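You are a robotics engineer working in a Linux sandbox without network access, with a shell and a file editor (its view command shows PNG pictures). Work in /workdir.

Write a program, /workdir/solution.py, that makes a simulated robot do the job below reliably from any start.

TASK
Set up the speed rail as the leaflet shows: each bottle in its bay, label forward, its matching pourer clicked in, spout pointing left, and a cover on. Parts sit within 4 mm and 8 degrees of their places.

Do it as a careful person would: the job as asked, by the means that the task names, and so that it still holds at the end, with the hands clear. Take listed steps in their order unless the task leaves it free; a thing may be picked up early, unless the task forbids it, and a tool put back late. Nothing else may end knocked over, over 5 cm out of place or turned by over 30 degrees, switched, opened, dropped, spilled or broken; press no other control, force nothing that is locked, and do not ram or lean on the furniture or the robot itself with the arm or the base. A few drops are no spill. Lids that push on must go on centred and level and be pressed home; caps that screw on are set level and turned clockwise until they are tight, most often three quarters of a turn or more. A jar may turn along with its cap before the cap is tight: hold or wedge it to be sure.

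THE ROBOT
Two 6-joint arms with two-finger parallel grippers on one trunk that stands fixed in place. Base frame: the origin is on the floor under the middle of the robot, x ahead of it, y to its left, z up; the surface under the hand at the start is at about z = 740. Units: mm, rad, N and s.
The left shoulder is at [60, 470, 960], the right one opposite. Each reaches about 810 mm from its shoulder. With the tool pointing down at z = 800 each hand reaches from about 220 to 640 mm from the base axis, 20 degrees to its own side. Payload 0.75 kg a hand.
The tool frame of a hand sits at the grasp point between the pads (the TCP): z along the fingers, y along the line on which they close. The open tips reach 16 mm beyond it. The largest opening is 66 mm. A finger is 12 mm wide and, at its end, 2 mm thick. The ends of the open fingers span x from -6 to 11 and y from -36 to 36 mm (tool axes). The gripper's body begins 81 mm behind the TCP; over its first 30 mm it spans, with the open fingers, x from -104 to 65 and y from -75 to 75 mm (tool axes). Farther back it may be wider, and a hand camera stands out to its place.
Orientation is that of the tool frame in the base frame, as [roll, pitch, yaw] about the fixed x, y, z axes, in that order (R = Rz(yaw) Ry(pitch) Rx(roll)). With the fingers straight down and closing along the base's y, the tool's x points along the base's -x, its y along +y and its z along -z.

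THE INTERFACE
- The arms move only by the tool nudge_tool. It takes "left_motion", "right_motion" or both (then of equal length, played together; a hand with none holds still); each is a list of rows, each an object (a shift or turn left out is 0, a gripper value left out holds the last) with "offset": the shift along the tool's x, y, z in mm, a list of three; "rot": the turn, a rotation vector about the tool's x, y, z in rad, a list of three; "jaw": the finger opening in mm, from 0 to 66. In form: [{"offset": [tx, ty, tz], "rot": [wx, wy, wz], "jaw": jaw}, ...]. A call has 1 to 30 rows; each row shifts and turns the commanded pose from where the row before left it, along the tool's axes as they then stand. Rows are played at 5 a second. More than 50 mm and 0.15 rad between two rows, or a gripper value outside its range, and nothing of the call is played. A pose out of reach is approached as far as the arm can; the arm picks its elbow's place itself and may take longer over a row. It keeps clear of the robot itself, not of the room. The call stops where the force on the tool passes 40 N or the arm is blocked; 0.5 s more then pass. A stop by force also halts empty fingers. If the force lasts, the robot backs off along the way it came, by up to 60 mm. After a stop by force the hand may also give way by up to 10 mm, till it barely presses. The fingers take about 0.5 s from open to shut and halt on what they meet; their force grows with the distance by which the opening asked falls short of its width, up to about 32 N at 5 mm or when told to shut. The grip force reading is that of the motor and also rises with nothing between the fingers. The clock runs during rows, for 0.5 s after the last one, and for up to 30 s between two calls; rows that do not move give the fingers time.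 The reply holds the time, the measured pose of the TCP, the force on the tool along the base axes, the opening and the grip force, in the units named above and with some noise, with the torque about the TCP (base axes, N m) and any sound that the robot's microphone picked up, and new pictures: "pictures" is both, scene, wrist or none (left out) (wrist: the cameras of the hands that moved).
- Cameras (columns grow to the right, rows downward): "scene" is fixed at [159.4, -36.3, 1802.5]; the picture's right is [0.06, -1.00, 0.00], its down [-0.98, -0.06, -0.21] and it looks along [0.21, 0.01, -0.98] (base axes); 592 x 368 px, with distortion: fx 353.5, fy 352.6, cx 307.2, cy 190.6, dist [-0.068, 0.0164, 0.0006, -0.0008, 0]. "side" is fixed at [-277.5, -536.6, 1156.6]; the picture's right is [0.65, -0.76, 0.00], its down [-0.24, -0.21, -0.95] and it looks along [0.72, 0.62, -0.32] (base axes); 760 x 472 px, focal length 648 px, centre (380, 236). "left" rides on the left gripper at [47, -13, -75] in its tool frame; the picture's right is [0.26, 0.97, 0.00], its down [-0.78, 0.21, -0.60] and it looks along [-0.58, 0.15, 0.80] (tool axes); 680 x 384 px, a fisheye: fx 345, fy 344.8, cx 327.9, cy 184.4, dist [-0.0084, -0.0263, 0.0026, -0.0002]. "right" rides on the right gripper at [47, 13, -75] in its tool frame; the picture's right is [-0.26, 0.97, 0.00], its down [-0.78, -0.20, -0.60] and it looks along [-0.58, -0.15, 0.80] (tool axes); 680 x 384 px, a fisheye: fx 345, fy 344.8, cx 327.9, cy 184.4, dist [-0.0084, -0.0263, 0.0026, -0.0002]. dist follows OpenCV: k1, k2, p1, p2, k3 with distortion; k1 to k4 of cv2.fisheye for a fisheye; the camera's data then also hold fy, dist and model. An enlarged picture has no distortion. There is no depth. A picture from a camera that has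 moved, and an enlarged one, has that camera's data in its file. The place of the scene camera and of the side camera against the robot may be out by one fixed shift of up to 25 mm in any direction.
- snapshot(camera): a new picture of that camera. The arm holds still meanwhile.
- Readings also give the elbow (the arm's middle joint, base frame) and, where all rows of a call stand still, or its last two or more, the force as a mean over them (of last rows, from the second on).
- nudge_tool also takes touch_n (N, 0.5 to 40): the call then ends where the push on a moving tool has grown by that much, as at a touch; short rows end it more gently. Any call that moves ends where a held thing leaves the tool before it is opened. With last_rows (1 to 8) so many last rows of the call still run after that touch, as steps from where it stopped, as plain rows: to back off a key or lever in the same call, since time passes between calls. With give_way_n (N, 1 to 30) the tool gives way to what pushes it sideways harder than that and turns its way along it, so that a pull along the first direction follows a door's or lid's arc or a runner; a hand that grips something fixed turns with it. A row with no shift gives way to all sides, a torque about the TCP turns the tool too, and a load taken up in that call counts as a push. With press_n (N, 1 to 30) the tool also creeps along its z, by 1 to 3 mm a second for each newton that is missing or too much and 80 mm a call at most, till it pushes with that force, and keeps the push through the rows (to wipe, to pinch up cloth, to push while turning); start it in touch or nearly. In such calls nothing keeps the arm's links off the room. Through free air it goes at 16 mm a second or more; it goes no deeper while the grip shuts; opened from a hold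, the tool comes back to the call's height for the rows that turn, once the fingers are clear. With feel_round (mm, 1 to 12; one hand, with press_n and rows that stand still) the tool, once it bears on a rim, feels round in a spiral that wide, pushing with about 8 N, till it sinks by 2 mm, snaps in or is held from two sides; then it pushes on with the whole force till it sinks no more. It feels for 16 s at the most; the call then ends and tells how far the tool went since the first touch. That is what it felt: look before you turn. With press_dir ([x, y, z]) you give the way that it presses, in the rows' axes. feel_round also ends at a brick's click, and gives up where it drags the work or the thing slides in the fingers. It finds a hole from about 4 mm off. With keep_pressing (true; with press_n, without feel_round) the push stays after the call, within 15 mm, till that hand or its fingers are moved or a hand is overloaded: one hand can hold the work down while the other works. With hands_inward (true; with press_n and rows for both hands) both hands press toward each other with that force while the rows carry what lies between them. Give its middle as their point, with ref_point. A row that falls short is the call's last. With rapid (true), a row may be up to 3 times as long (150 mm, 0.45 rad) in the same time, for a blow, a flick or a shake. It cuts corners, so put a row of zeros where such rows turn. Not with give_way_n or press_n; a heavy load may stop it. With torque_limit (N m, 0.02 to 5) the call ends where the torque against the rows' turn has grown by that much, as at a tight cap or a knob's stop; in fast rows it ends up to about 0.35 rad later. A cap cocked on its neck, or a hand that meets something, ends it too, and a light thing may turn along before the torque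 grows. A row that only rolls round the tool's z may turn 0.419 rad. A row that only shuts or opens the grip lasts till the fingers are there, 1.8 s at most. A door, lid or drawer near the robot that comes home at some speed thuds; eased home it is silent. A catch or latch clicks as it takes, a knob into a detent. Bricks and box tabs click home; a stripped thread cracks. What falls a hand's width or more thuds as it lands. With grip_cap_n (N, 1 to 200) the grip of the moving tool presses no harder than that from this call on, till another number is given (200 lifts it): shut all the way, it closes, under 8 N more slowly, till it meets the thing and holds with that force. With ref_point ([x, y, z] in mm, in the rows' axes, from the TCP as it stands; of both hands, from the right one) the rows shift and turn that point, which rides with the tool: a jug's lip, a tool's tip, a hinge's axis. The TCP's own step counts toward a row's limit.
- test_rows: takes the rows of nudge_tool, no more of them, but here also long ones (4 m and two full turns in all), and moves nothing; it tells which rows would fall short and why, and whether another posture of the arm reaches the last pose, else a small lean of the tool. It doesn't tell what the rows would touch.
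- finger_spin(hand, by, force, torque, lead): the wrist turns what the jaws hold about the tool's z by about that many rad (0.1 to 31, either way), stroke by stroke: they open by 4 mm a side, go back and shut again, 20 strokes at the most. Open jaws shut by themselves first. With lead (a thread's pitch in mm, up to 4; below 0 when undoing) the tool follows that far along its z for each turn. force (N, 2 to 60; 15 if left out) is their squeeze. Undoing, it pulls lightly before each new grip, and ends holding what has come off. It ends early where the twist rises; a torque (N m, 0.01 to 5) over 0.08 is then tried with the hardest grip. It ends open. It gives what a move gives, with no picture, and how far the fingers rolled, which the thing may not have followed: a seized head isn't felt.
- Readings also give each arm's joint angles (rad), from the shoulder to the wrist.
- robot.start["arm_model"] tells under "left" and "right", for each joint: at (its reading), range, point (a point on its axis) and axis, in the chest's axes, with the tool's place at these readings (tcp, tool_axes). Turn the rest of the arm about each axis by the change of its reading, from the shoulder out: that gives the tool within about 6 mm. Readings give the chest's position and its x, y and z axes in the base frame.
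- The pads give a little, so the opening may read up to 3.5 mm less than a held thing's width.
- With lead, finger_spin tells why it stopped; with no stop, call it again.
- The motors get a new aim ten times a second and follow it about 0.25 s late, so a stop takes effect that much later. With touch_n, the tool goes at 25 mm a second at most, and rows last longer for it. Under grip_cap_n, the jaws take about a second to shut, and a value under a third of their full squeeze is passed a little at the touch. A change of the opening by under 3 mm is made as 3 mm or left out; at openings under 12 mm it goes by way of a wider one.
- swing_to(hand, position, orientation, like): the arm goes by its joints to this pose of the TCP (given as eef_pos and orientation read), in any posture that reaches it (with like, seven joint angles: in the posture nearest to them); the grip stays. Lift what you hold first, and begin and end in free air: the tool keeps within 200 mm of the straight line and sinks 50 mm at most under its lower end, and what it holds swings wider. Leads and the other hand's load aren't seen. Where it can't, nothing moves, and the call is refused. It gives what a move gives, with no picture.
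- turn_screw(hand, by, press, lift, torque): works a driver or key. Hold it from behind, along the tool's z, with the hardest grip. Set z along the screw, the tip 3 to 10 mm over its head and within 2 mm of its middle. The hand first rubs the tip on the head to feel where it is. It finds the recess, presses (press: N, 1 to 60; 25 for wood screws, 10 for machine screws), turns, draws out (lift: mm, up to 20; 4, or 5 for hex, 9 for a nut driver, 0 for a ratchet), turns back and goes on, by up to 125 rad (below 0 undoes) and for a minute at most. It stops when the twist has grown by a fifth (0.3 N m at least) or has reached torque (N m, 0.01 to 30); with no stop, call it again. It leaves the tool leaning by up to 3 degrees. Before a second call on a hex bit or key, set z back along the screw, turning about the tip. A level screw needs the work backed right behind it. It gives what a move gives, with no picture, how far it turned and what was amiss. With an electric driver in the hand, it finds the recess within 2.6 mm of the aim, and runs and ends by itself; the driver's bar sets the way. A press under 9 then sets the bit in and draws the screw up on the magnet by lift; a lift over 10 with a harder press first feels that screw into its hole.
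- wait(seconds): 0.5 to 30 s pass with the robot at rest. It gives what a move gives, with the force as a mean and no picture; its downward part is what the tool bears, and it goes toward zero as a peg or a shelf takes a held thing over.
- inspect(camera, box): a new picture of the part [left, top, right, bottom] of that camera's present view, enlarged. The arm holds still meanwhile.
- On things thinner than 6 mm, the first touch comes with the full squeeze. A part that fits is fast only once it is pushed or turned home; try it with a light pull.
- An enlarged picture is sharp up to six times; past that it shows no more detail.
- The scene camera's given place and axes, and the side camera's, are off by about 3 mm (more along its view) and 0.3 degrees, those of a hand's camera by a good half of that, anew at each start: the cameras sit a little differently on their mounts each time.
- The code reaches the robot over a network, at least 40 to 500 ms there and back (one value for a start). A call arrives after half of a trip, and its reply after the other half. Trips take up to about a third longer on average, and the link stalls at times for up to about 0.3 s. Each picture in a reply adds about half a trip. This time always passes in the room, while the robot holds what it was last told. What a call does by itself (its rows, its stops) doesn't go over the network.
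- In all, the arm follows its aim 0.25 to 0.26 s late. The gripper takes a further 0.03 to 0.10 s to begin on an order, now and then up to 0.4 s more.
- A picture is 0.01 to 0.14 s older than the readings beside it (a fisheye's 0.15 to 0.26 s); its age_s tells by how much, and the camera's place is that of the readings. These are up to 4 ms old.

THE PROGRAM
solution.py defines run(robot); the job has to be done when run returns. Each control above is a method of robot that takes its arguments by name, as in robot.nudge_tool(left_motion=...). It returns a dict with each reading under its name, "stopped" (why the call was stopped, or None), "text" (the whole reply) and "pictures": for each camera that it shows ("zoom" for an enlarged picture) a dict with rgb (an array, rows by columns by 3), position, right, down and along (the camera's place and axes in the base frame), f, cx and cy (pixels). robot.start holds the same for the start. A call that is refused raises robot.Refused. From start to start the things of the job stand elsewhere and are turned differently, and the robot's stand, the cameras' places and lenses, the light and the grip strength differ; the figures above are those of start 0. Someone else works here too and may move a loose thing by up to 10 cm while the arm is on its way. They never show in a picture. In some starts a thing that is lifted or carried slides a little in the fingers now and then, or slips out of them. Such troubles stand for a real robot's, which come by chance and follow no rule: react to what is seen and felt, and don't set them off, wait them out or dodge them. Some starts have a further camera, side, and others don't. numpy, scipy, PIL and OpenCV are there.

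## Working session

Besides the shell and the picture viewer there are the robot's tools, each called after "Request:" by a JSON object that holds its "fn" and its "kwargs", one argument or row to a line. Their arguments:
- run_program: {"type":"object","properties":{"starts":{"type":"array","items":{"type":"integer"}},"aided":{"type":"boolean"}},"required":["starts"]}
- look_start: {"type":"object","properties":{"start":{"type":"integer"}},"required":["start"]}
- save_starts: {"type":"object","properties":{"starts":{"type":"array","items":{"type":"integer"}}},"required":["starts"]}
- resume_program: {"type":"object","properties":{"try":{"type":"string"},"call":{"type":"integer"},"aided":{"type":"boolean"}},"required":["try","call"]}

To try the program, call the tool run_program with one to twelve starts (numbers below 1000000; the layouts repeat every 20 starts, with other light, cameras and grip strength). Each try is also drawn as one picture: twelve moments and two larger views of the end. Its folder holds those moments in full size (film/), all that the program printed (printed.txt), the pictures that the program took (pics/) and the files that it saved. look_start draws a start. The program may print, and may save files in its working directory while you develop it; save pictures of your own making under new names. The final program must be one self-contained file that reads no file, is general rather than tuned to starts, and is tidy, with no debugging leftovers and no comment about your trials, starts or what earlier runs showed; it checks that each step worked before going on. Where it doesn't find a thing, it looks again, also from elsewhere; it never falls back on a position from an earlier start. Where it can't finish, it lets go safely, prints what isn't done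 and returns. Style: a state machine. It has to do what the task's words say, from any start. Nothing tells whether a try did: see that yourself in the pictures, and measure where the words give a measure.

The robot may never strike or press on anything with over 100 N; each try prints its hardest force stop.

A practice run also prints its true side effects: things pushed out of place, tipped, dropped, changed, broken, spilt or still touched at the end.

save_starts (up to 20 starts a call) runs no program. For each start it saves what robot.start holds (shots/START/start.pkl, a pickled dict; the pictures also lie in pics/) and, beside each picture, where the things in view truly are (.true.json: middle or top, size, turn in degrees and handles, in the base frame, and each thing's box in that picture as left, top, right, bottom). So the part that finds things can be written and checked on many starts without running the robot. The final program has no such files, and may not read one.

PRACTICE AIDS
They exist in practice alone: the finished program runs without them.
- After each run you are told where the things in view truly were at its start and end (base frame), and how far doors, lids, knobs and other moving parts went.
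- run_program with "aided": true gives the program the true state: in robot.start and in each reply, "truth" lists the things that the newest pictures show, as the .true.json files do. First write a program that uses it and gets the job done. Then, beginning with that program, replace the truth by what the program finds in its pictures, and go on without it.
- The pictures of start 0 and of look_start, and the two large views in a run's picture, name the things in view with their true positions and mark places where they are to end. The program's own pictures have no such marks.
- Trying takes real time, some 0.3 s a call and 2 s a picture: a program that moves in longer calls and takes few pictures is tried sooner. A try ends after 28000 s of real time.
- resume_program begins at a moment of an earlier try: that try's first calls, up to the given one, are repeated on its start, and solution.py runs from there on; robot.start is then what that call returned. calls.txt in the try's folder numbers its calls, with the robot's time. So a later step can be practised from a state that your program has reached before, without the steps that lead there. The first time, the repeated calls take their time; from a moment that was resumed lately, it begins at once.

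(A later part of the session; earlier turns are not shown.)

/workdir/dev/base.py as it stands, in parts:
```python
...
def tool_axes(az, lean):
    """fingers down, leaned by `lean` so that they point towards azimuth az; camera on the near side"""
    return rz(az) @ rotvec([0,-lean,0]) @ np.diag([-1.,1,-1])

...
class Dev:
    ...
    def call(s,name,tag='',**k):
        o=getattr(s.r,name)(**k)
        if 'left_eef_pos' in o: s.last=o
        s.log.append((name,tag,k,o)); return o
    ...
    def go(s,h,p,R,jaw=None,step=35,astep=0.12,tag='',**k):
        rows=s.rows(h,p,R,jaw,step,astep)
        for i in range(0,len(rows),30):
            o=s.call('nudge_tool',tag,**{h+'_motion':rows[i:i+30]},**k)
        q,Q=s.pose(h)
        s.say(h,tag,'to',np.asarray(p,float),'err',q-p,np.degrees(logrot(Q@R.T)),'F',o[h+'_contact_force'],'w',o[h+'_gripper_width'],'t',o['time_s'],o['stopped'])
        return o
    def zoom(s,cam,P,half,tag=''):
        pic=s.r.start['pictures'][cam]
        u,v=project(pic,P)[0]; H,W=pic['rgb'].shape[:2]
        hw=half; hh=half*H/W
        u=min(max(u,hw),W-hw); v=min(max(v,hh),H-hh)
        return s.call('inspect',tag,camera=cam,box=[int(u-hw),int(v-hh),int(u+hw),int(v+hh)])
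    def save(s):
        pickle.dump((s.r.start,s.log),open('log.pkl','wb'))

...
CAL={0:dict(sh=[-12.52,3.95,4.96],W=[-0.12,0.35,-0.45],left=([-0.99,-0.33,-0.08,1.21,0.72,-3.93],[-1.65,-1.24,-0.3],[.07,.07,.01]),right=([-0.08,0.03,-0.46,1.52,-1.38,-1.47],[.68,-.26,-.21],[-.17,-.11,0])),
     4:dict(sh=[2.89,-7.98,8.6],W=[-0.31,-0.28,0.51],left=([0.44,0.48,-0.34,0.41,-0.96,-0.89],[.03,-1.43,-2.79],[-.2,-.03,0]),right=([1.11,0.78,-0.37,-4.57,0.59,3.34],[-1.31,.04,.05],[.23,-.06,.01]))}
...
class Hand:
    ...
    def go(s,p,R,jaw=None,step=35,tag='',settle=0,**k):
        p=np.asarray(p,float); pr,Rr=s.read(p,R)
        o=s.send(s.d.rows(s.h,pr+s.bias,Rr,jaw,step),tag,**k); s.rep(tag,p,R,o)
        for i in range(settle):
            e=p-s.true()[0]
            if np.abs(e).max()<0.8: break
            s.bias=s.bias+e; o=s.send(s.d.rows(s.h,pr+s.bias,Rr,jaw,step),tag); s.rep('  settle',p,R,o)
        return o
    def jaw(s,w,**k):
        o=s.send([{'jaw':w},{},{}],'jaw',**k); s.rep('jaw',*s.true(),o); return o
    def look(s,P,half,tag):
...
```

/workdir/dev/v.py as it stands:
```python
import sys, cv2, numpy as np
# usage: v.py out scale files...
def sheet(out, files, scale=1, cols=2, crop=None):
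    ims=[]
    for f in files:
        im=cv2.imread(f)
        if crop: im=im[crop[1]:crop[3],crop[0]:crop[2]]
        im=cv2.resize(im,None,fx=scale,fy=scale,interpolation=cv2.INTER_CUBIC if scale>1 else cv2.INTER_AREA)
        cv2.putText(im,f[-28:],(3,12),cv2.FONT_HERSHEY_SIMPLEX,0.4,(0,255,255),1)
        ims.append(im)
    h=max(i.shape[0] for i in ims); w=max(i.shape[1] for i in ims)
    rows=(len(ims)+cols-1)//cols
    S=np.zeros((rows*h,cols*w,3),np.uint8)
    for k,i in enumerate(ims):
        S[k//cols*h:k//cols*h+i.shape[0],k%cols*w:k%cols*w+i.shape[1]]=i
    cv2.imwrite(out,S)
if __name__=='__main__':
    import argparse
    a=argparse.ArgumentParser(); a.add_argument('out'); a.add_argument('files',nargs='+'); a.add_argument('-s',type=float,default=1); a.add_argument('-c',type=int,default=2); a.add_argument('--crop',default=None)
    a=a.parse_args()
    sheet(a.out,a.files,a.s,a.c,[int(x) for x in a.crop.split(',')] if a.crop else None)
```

View /workdir/dev/a.png

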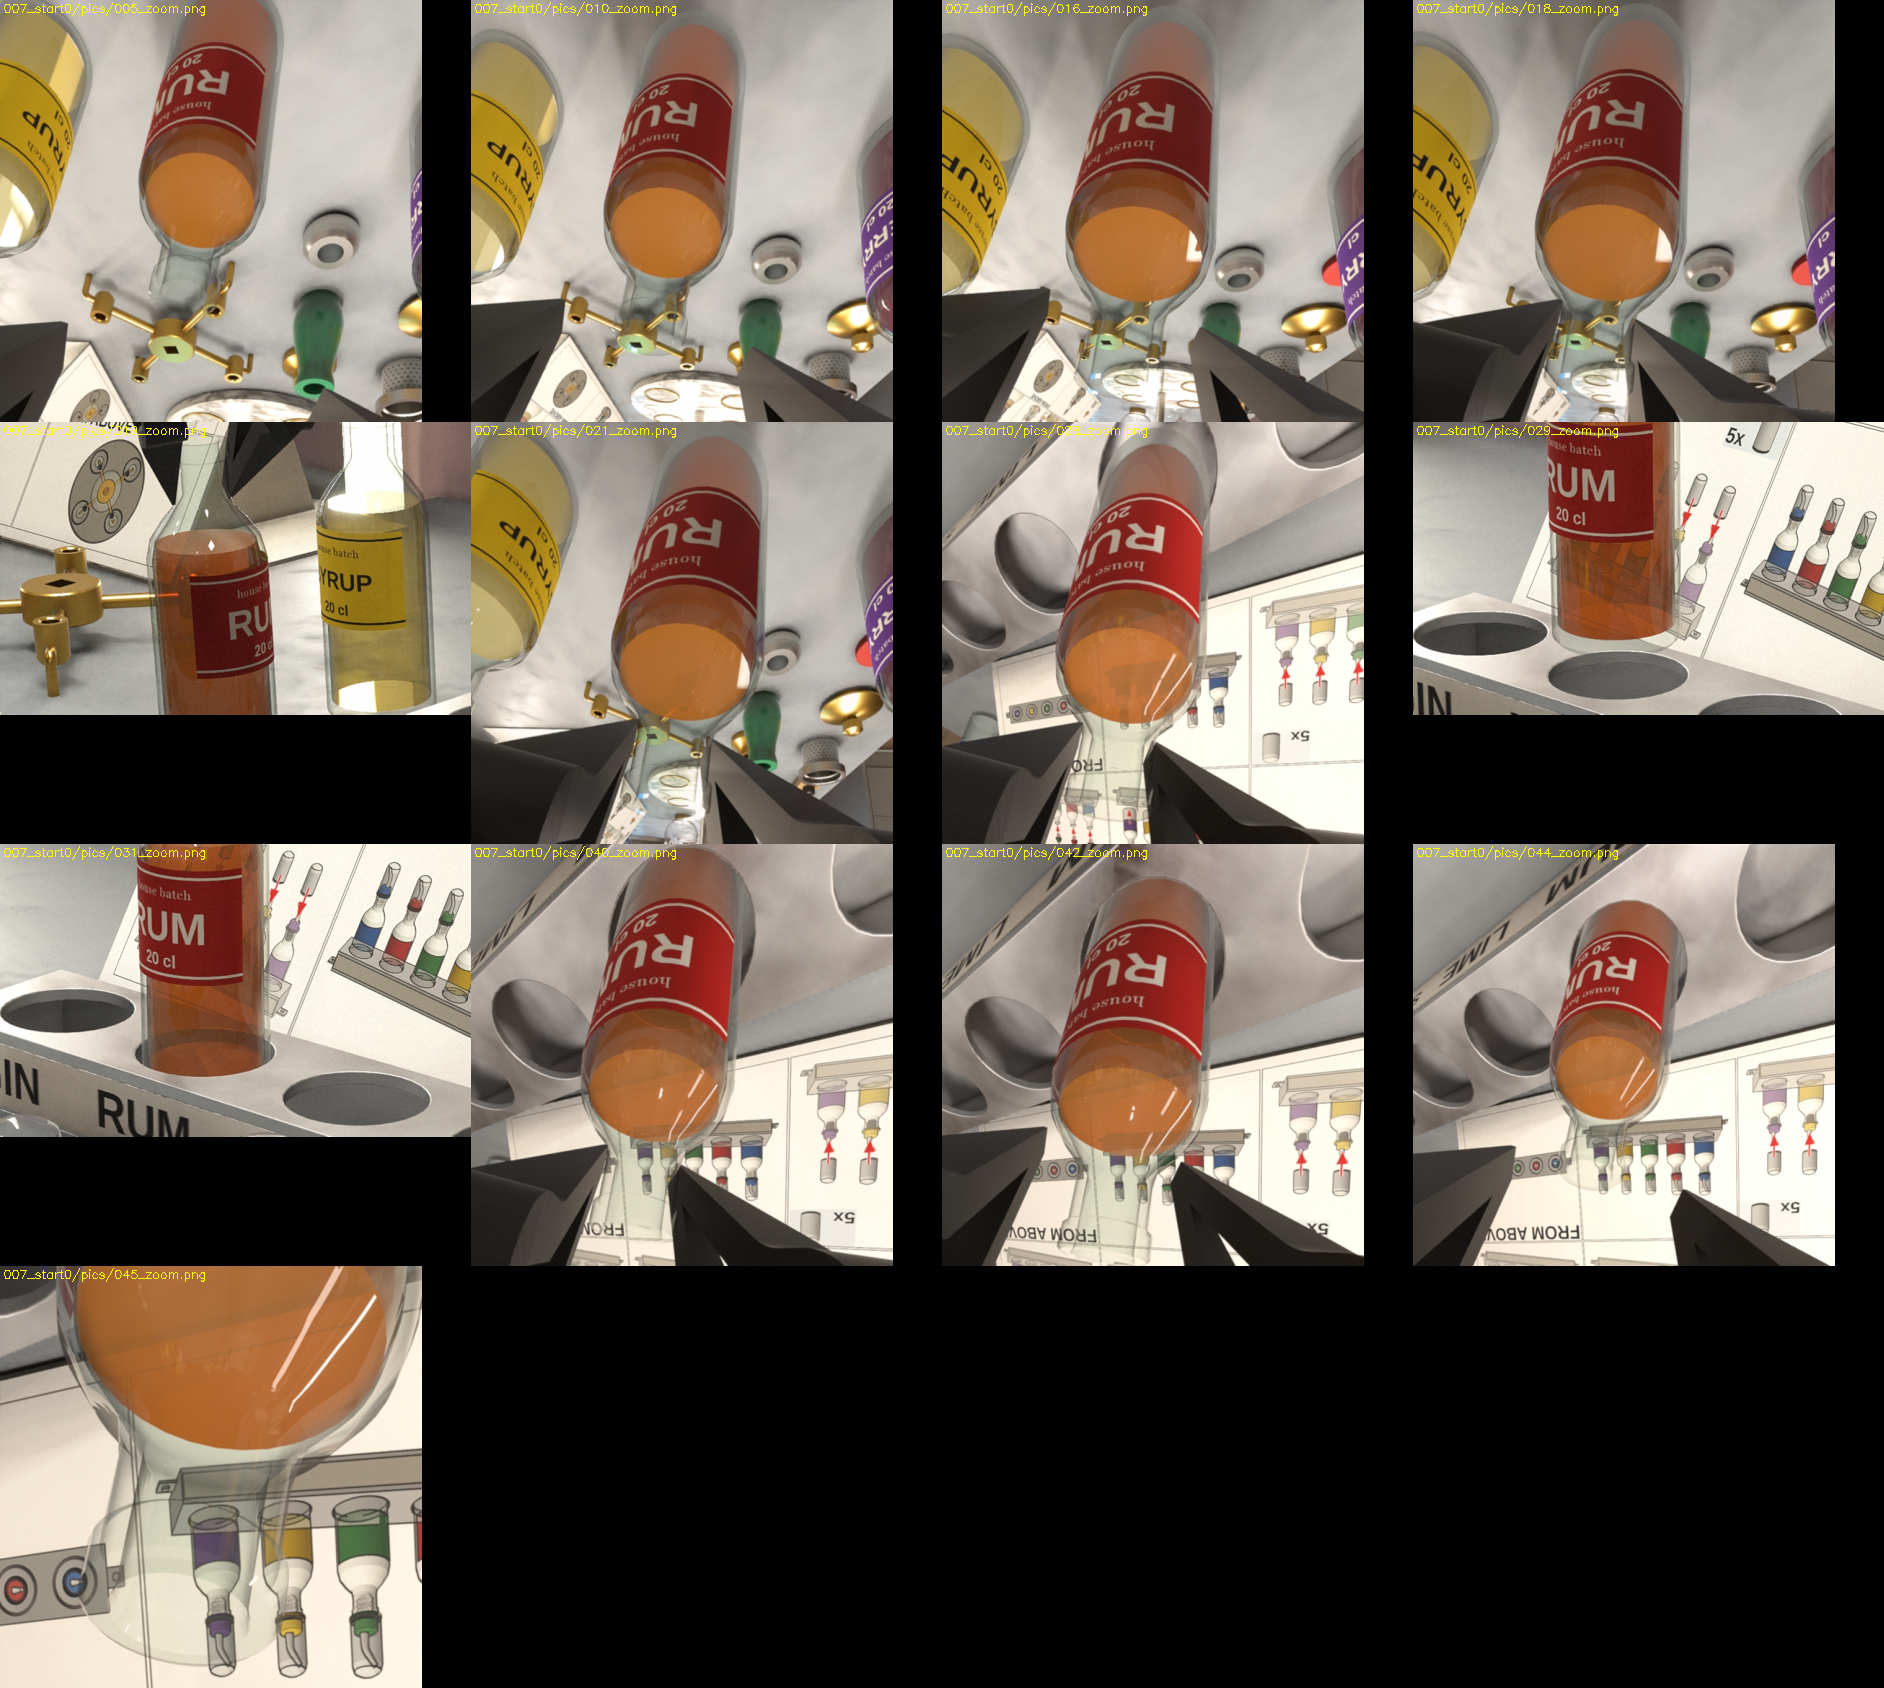

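```bash
cd /workdir; cat > dev/e6.py <<'E'
def run(robot):
    d=Dev(robot); H=Hand(d,'left',CAL[0]); Z=np.array([0,0,1.]); rad=math.radians
    o=d.call('snapshot',camera='left'); robot.start['pictures']=dict(o['pictures']); robot.start['pictures']['side']=d.call('snapshot',camera='side')['pictures']['side'];robot.start['pictures']['scene']=d.call('snapshot',camera='scene')['pictures']['scene']
    try:
        G=np.array([3,0,10.]); lean=rad(20)
        b=np.array([222,23,783.]); R=tool_axes(rad(-85),lean); p=b-R@G
        H.go([300,100,1000],R,jaw=40)
        H.go(p-R[:,2]*120,R,tag='far'); H.look(b,80,'pourer')
        H.go(p+Z*55,R,tag='pre',settle=2); H.look(b,100,'pourer')
        H.go(p,R,tag='at',step=10,settle=2); H.look(b+Z*8,150,'pourer')
        H.jaw(0); H.look(b+Z*8,150,'pourer')
        H.bias=H.bias*[1,1,0]+Z*6; H.go(p+Z*40,R,step=5,tag='lift'); H.look(b,150,'held')
        H.go(p+Z*190,R,step=30,tag='lift')
        m=np.array([463,126.5,904+11.]); R2=tool_axes(rad(-35),lean); p2=m-R2@G
        H.bias=0*Z; H.go(p2+Z*60,R2,step=25,tag='over')
        H.go(p2+Z*32,R2,step=8,tag='low',settle=4); H.look(m+Z*20,170,'held'); d.zoom('side',m+Z*10,63,'side')
        for k in (24,18,12,6,0,-6,-12,-18,-24,-30): 
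            o=H.go(p2+Z*k,R2,step=2,tag=f'in{k}')
            if k in (12,-6): H.look(m,170,'held');d.zoom('side',m+Z*10,63,'side')
            if 'click' in o['text']: break
        H.look(m,170,'held'); d.zoom('side',m+Z*10,63,'side')
        H.go(p2+Z*5,R2,step=5,tag='relax')
        H.jaw(45); H.bias=0*Z; H.go(p2+Z*70,R2,step=15,tag='out'); H.look(m,100,'stand');d.zoom('side',m+Z*10,63,'side')
        # cover
        lean=rad(30); b=np.array([320,92,790.]); R=tool_axes(rad(-56),lean); G=np.array([3,0,6.]); p=b-R@G
        H.go(p+Z*190,R,jaw=55); H.go(p+Z*100,R,tag='far'); H.look(b-Z*20,90,'cover')
        H.go(p+Z*40,R,tag='pre',settle=2); H.look(b-Z*20,130,'cover')
        H.go(p,R,tag='at',step=10,settle=2)
        H.jaw(0,grip_cap_n=12); H.jaw(0); H.look(b-Z*20,170,'cover')
        H.bias=H.bias*[1,1,0]+Z*6; H.go(p+Z*40,R,step=8,tag='lift'); H.look(b-Z*0,170,'held')
        H.go(p+Z*240,R,step=30,tag='lift')
        m=np.array([463,126.5,907+50.]); R2=tool_axes(rad(-35),lean); p2=m-R2@G
        H.bias=0*Z; H.go(p2+Z*75,R2,step=25,tag='over')
        H.go(p2+Z*62+[0,5,0],R2,step=8,tag='low',settle=3); H.look(m+Z*20,170,'held'); d.zoom('side',m+Z*10,63,'side')
        H.go(p2+Z*45+[0,5,0],R2,step=4,tag='in')
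        H.go(p2+Z*25,R2,step=4,tag='in',settle=2); H.look(m-Z*20,170,'held'); d.zoom('side',m-Z*10,63,'side')
        for k in (15,8,2,-4,-10): H.go(p2+Z*k,R2,step=3,tag=f'in{k}')
        H.look(m-Z*30,170,'held'); d.zoom('side',m-Z*20,63,'side')
        H.jaw(55); H.bias=0*Z; H.go(p2-R2[:,2]*70,R2,step=15,tag='out'); H.look(m-Z*20,110,'stand');d.zoom('side',m-Z*20,63,'side')
        H.go([250,400,1100],tool_axes(0,0)); d.zoom('scene',m,49)
    finally: d.save()
E
cat dev/base.py dev/e6.py > solution.py
```

```text
(no output)
```

Request:
{"fn": "resume_program", "kwargs": {
  "try": "007_start0",
  "call": 39,
  "aided": true
}}

```text
start 0: the program ran to its end; ended at 175 s after 90 calls; force stops 1, the hardest at 40 N; side effects: none; picture: runs/008_start0/film.png
truly, at the start (base frame, mm): gin batch bottle middle [605.0, -235.0, 820.0], turned -22.0 degrees; dust cover middle [318.0, 90.0, 771.0], turned 146.0 degrees; rum batch bottle middle [412.0, 362.0, 820.0], turned 23.0 degrees; dust cover middle [365.0, 7.0, 771.0], turned 121.0 degrees; lime batch bottle middle [356.0, -255.0, 820.0], turned -109.0 degrees; dust cover middle [250.0, -121.0, 771.0], turned 132.0 degrees; syrup batch bottle middle [514.0, 360.0, 820.0], turned -89.0 degrees; dust cover middle [228.0, -62.0, 771.0], turned -92.0 degrees; berry batch bottle middle [285.0, 402.0, 820.0], turned 71.0 degrees; dust cover middle [271.0, -252.0, 771.0], turned -16.0 degrees; blue pourer middle [220.0, 125.0, 789.0], turned -60.0 degrees; red pourer middle [221.0, 21.0, 789.0], turned -140.0 degrees; green pourer middle [219.0, 229.0, 789.0], turned -15.0 degrees; yellow pourer middle [220.0, 177.0, 789.0], turned -90.0 degrees; purple pourer middle [220.0, 73.0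, 789.0], turned -110.0 degrees; pourer block middle [220.0, 125.0, 756.0], turned -90.0 degrees
truly, at the end (base frame, mm): gin batch bottle middle [605.0, -235.0, 820.0], turned -22.0 degrees; dust cover middle [519.0, -19.0, 758.0], turned 1.0 degrees; rum batch bottle middle [460.0, 125.0, 824.0], turned -92.0 degrees; dust cover middle [365.0, 7.0, 771.0], turned 121.0 degrees; lime batch bottle middle [356.0, -255.0, 820.0], turned -109.0 degrees; dust cover middle [250.0, -121.0, 771.0], turned 132.0 degrees; syrup batch bottle middle [514.0, 360.0, 820.0], turned -89.0 degrees; dust cover middle [228.0, -62.0, 771.0], turned -92.0 degrees; berry batch bottle middle [285.0, 402.0, 820.0], turned 71.0 degrees; dust cover middle [271.0, -252.0, 771.0], turned -16.0 degrees; blue pourer middle [218.0, 128.0, 789.0], turned -60.0 degrees; red pourer middle [366.0, 182.0, 751.0], turned -161.0 degrees; green pourer middle [218.0, 232.0, 789.0], turned -15.0 degrees; yellow pourer middle [218.0, 180.0, 789.0], turned -90.0 degrees; purple pourer middle [218.0, 76.0, 789.0], turned -110.0 degrees
```

```bash
cd /workdir; cut -c1-200 runs/008_start0/out.txt | head -42; python3 dev/v.py dev/a.png $(ls runs/008_start0/pics/*zoom.png | head -12) -c 4 -s 0.62
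```

```text
 err [ 3.12  2.85 12.14] [-0.8  -1.27 -0.01] bias [0. 0. 0.] F [-4.9, 7.4, -3.0] w 39.6 0.1 t 50.5 None 
far err [ 6.87  0.48 16.81] [-0.87 -1.43 -0.08] bias [0. 0. 0.] F [-0.1, -0.3, 3.2] w 39.6 0.2 t 52.0 None 
   look pourer [('red pourer', [221.0, 21.0, 789.0], -140.0, 0)]
pre err [ 7.7   2.36 13.51] [-0.2  -1.44 -0.29] bias [0. 0. 0.] F [-3.3, 7.3, 2.1] w 39.6 0.2 t 53.8 None 
  settle err [ 1.26 -5.62  2.27] [-0.8  -1.59 -0.3 ] bias [ -7.7   -2.36 -13.51] F [-0.4, 0.1, 2.8] w 39.6 0.1 t 54.8 None 
  settle err [-0.6   0.03 -4.84] [-0.38 -1.53 -0.21] bias [ -8.96   3.26 -15.77] F [0.5, -3.9, 0.3] w 39.6 0.0 t 55.7 None 
   look pourer [('red pourer', [221.0, 21.0, 789.0], -140.0, 0)]
at err [ 0.18 -1.12 31.71] [-0.93 -1.76 -0.12] bias [ -8.96   3.26 -15.77] F [1.1, -0.9, 3.3] w 39.6 0.0 t 57.5 None 
  settle err [ 0.09 -1.03 31.49] [-0.94 -1.77 -0.12] bias [ -9.14   4.38 -47.49] F [0.8, -0.9, 3.4] w 39.6 0.0 t 58.5 None 
  settle err [ 0.07 -0.89 31.31] [-0.93 -1.77 -0.12] bias [ -9.23   5.41 -78.98] F [0.4, -0.9, 3.9] w 39.6 0.2 t 59.5 None 
   look pourer [('red pourer', [221.0, 21.0, 789.0], -140.0, 0)]
jaw err [0. 0. 0.] [0. 0. 0.] bias [ -9.23   5.41 -78.98] F [-0.8, 1.0, 5.1] w 6.9 32.1 t 61.5 None 
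   look pourer [('red pourer', [220.0, 21.0, 790.0], -97.0, 5)]
lift err [-4.28  4.63 98.57] [ 0.73 -0.71 -0.58] bias [-9.23  5.41  6.  ] F [0.8, -1.8, -5.7] w 6.9 32.2 t 67.7 None 
   look held [('red pourer', [216.0, 26.0, 897.0], -97.0, 4)]
lift err [-4.14  3.5  99.07] [ 0.81 -0.96 -0.7 ] bias [-9.23  5.41  6.  ] F [-0.1, -0.4, -3.4] w 6.9 32.1 t 69.8 None 
over err [  0.17   0.74 106.99] [-0.89 -0.79 -0.63] bias [0. 0. 0.] F [-8.5, 8.8, -6.1] w 6.9 31.8 t 72.8 None 
low err [  2.67  -1.29 105.27] [-0.66 -0.42 -0.49] bias [0. 0. 0.] F [5.0, -4.9, 4.0] w 6.9 32.6 t 74.4 None 
  settle err [ 7.39 -3.03 23.25] [-2.62 -2.99  0.09] bias [  -2.67    1.29 -105.27] F [5.5, -3.6, 16.1] w 6.9 31.5 t 78.0 None 
  settle err [ 7.25 -0.18  9.53] [-3.3  -4.22  0.27] bias [ -10.06    4.32 -128.52] F [3.2, -1.4, 23.0] w 7.0 32.2 t 79.5 None 
  settle err [ 6.6  -0.13  9.2 ] [-4.21 -5.43  0.71] bias [ -17.31    4.5  -138.05] F [6.6, -3.3, 31.1] w 6.9 32.0 t 80.7 None 
  settle err [6.33 0.5  8.77] [-4.77 -6.41  0.97] bias [ -23.91    4.63 -147.25] F [7.6, -3.2, 37.2] w 6.9 31.6 t 81.9 None 
   look held [('rum batch bottle', [461.0, 124.0, 824.0], -91.0, 0), ('red pourer', [469.0, 122.0, 945.0], -44.0, 0)]
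in24 err [ 6.54 -0.42 17.26] [-4.9  -6.87  0.72] bias [ -23.91    4.63 -147.25] F [-1.6, 0.8, -1.0] w 6.9 31.6 t 84.0 stopped in row 3 (left hand): the force on the tool passed its limit at 40 N (the 
in18 err [ 7.41 -1.22 23.1 ] [-5.2  -7.19  0.68] bias [ -23.91    4.63 -147.25] F [1.1, -1.5, 4.1] w 6.9 31.7 t 85.4 None ['stops so far: 1, the hardest at 40 N']
in12 err [ 9.41 -3.23 29.47] [-5.83 -7.82  0.7 ] bias [ -23.91    4.63 -147.25] F [-0.5, 0.1, 7.9] w 6.9 32.2 t 86.7 None ['stops so far: 1, the hardest at 40 N']
   look held [('rum batch bottle', [462.0, 122.0, 824.0], -91.0, 1), ('red pourer', [473.0, 119.0, 945.0], -44.0, 2)]
in6 err [11.56 -4.17 35.75] [-6.24 -8.53  0.61] bias [ -23.91    4.63 -147.25] F [-0.4, 0.9, 13.3] w 6.9 31.7 t 88.9 None ['stops so far: 1, the hardest at 40 N']
in0 err [15.15 -4.62 42.02] [-6.84 -9.26  0.76] bias [ -23.91    4.63 -147.25] F [-0.9, 0.9, 17.3] w 6.9 32.0 t 90.3 None ['stops so far: 1, the hardest at 40 N']
in-6 err [17.52 -5.88 47.91] [-7.26 -9.93  0.68] bias [ -23.91    4.63 -147.25] F [0.2, 1.3, 20.2] w 6.9 32.4 t 91.7 None ['stops so far: 1, the hardest at 40 N']
   look held [('rum batch bottle', [466.0, 121.0, 826.0], -93.0, 6), ('red pourer', [482.0, 115.0, 946.0], -44.0, 4)]
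in-12 err [20.03 -7.35 53.71] [ -7.72 -10.58   0.64] bias [ -23.91    4.63 -147.25] F [-3.1, 4.1, 21.6] w 6.9 32.0 t 93.8 None ['stops so far: 1, the hardest at 40 N']
in-18 err [21.96 -8.72 59.62] [ -8.16 -11.12   0.59] bias [ -23.91    4.63 -147.25] F [-2.1, 3.3, 24.1] w 6.9 31.9 t 95.2 None ['stops so far: 1, the hardest at 40 N']
in-24 err [ 25.24 -10.45  65.07] [ -8.63 -11.94   0.5 ] bias [ -23.91    4.63 -147.25] F [-2.9, 4.4, 26.4] w 6.9 32.5 t 96.6 None ['stops so far: 1, the hardest at 40 N']
in-30 err [ 27.9  -12.55  70.12] [ -9.1  -12.56   0.48] bias [ -23.91    4.63 -147.25] F [-4.6, 5.2, 28.9] w 6.9 32.3 t 98.0 None ['stops so far: 1, the hardest at 40 N']
   look held [('rum batch bottle', [471.0, 118.0, 828.0], -95.0, 13)]
relax err [11.44 -2.36 16.26] [-5.08 -7.03  1.12] bias [ -23.91    4.63 -147.25] F [2.2, -2.1, -0.8] w 6.9 32.2 t 100.9 None ['stops so far: 1, the hardest at 40 N']
jaw err [0. 0. 0.] [0. 0. 0.] bias [ -23.91    4.63 -147.25] F [3.1, -3.0, -0.5] w 44.9 0.1 t 102.6 None ['stops so far: 1, the hardest at 40 N']
out err [  5.07  12.36 165.85] [-5.21 -7.17  0.02] bias [0. 0. 0.] F [-8.5, 7.8, -7.7] w 44.9 0.0 t 106.4 None ['stops so far: 1, the hardest at 40 N']
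   look stand [('rum batch bottle', [460.0, 125.0, 824.0], -92.0, 0)]
 err [  9.5    6.18 144.37] [-3.99 -6.65  0.28] bias [0. 0. 0.] F [5.1, -8.0, 4.7] w 54.9 0.1 t 108.9 None ['stops so far: 1, the hardest at 40 N']
far err [ 19.33   4.16 157.68] [-5.37 -7.15  0.15] bias [0. 0. 0.] F [-0.4, 0.1, 3.6] w 54.9 0.0 t 110.3 None ['stops so far: 1, the hardest at 40 N']
```

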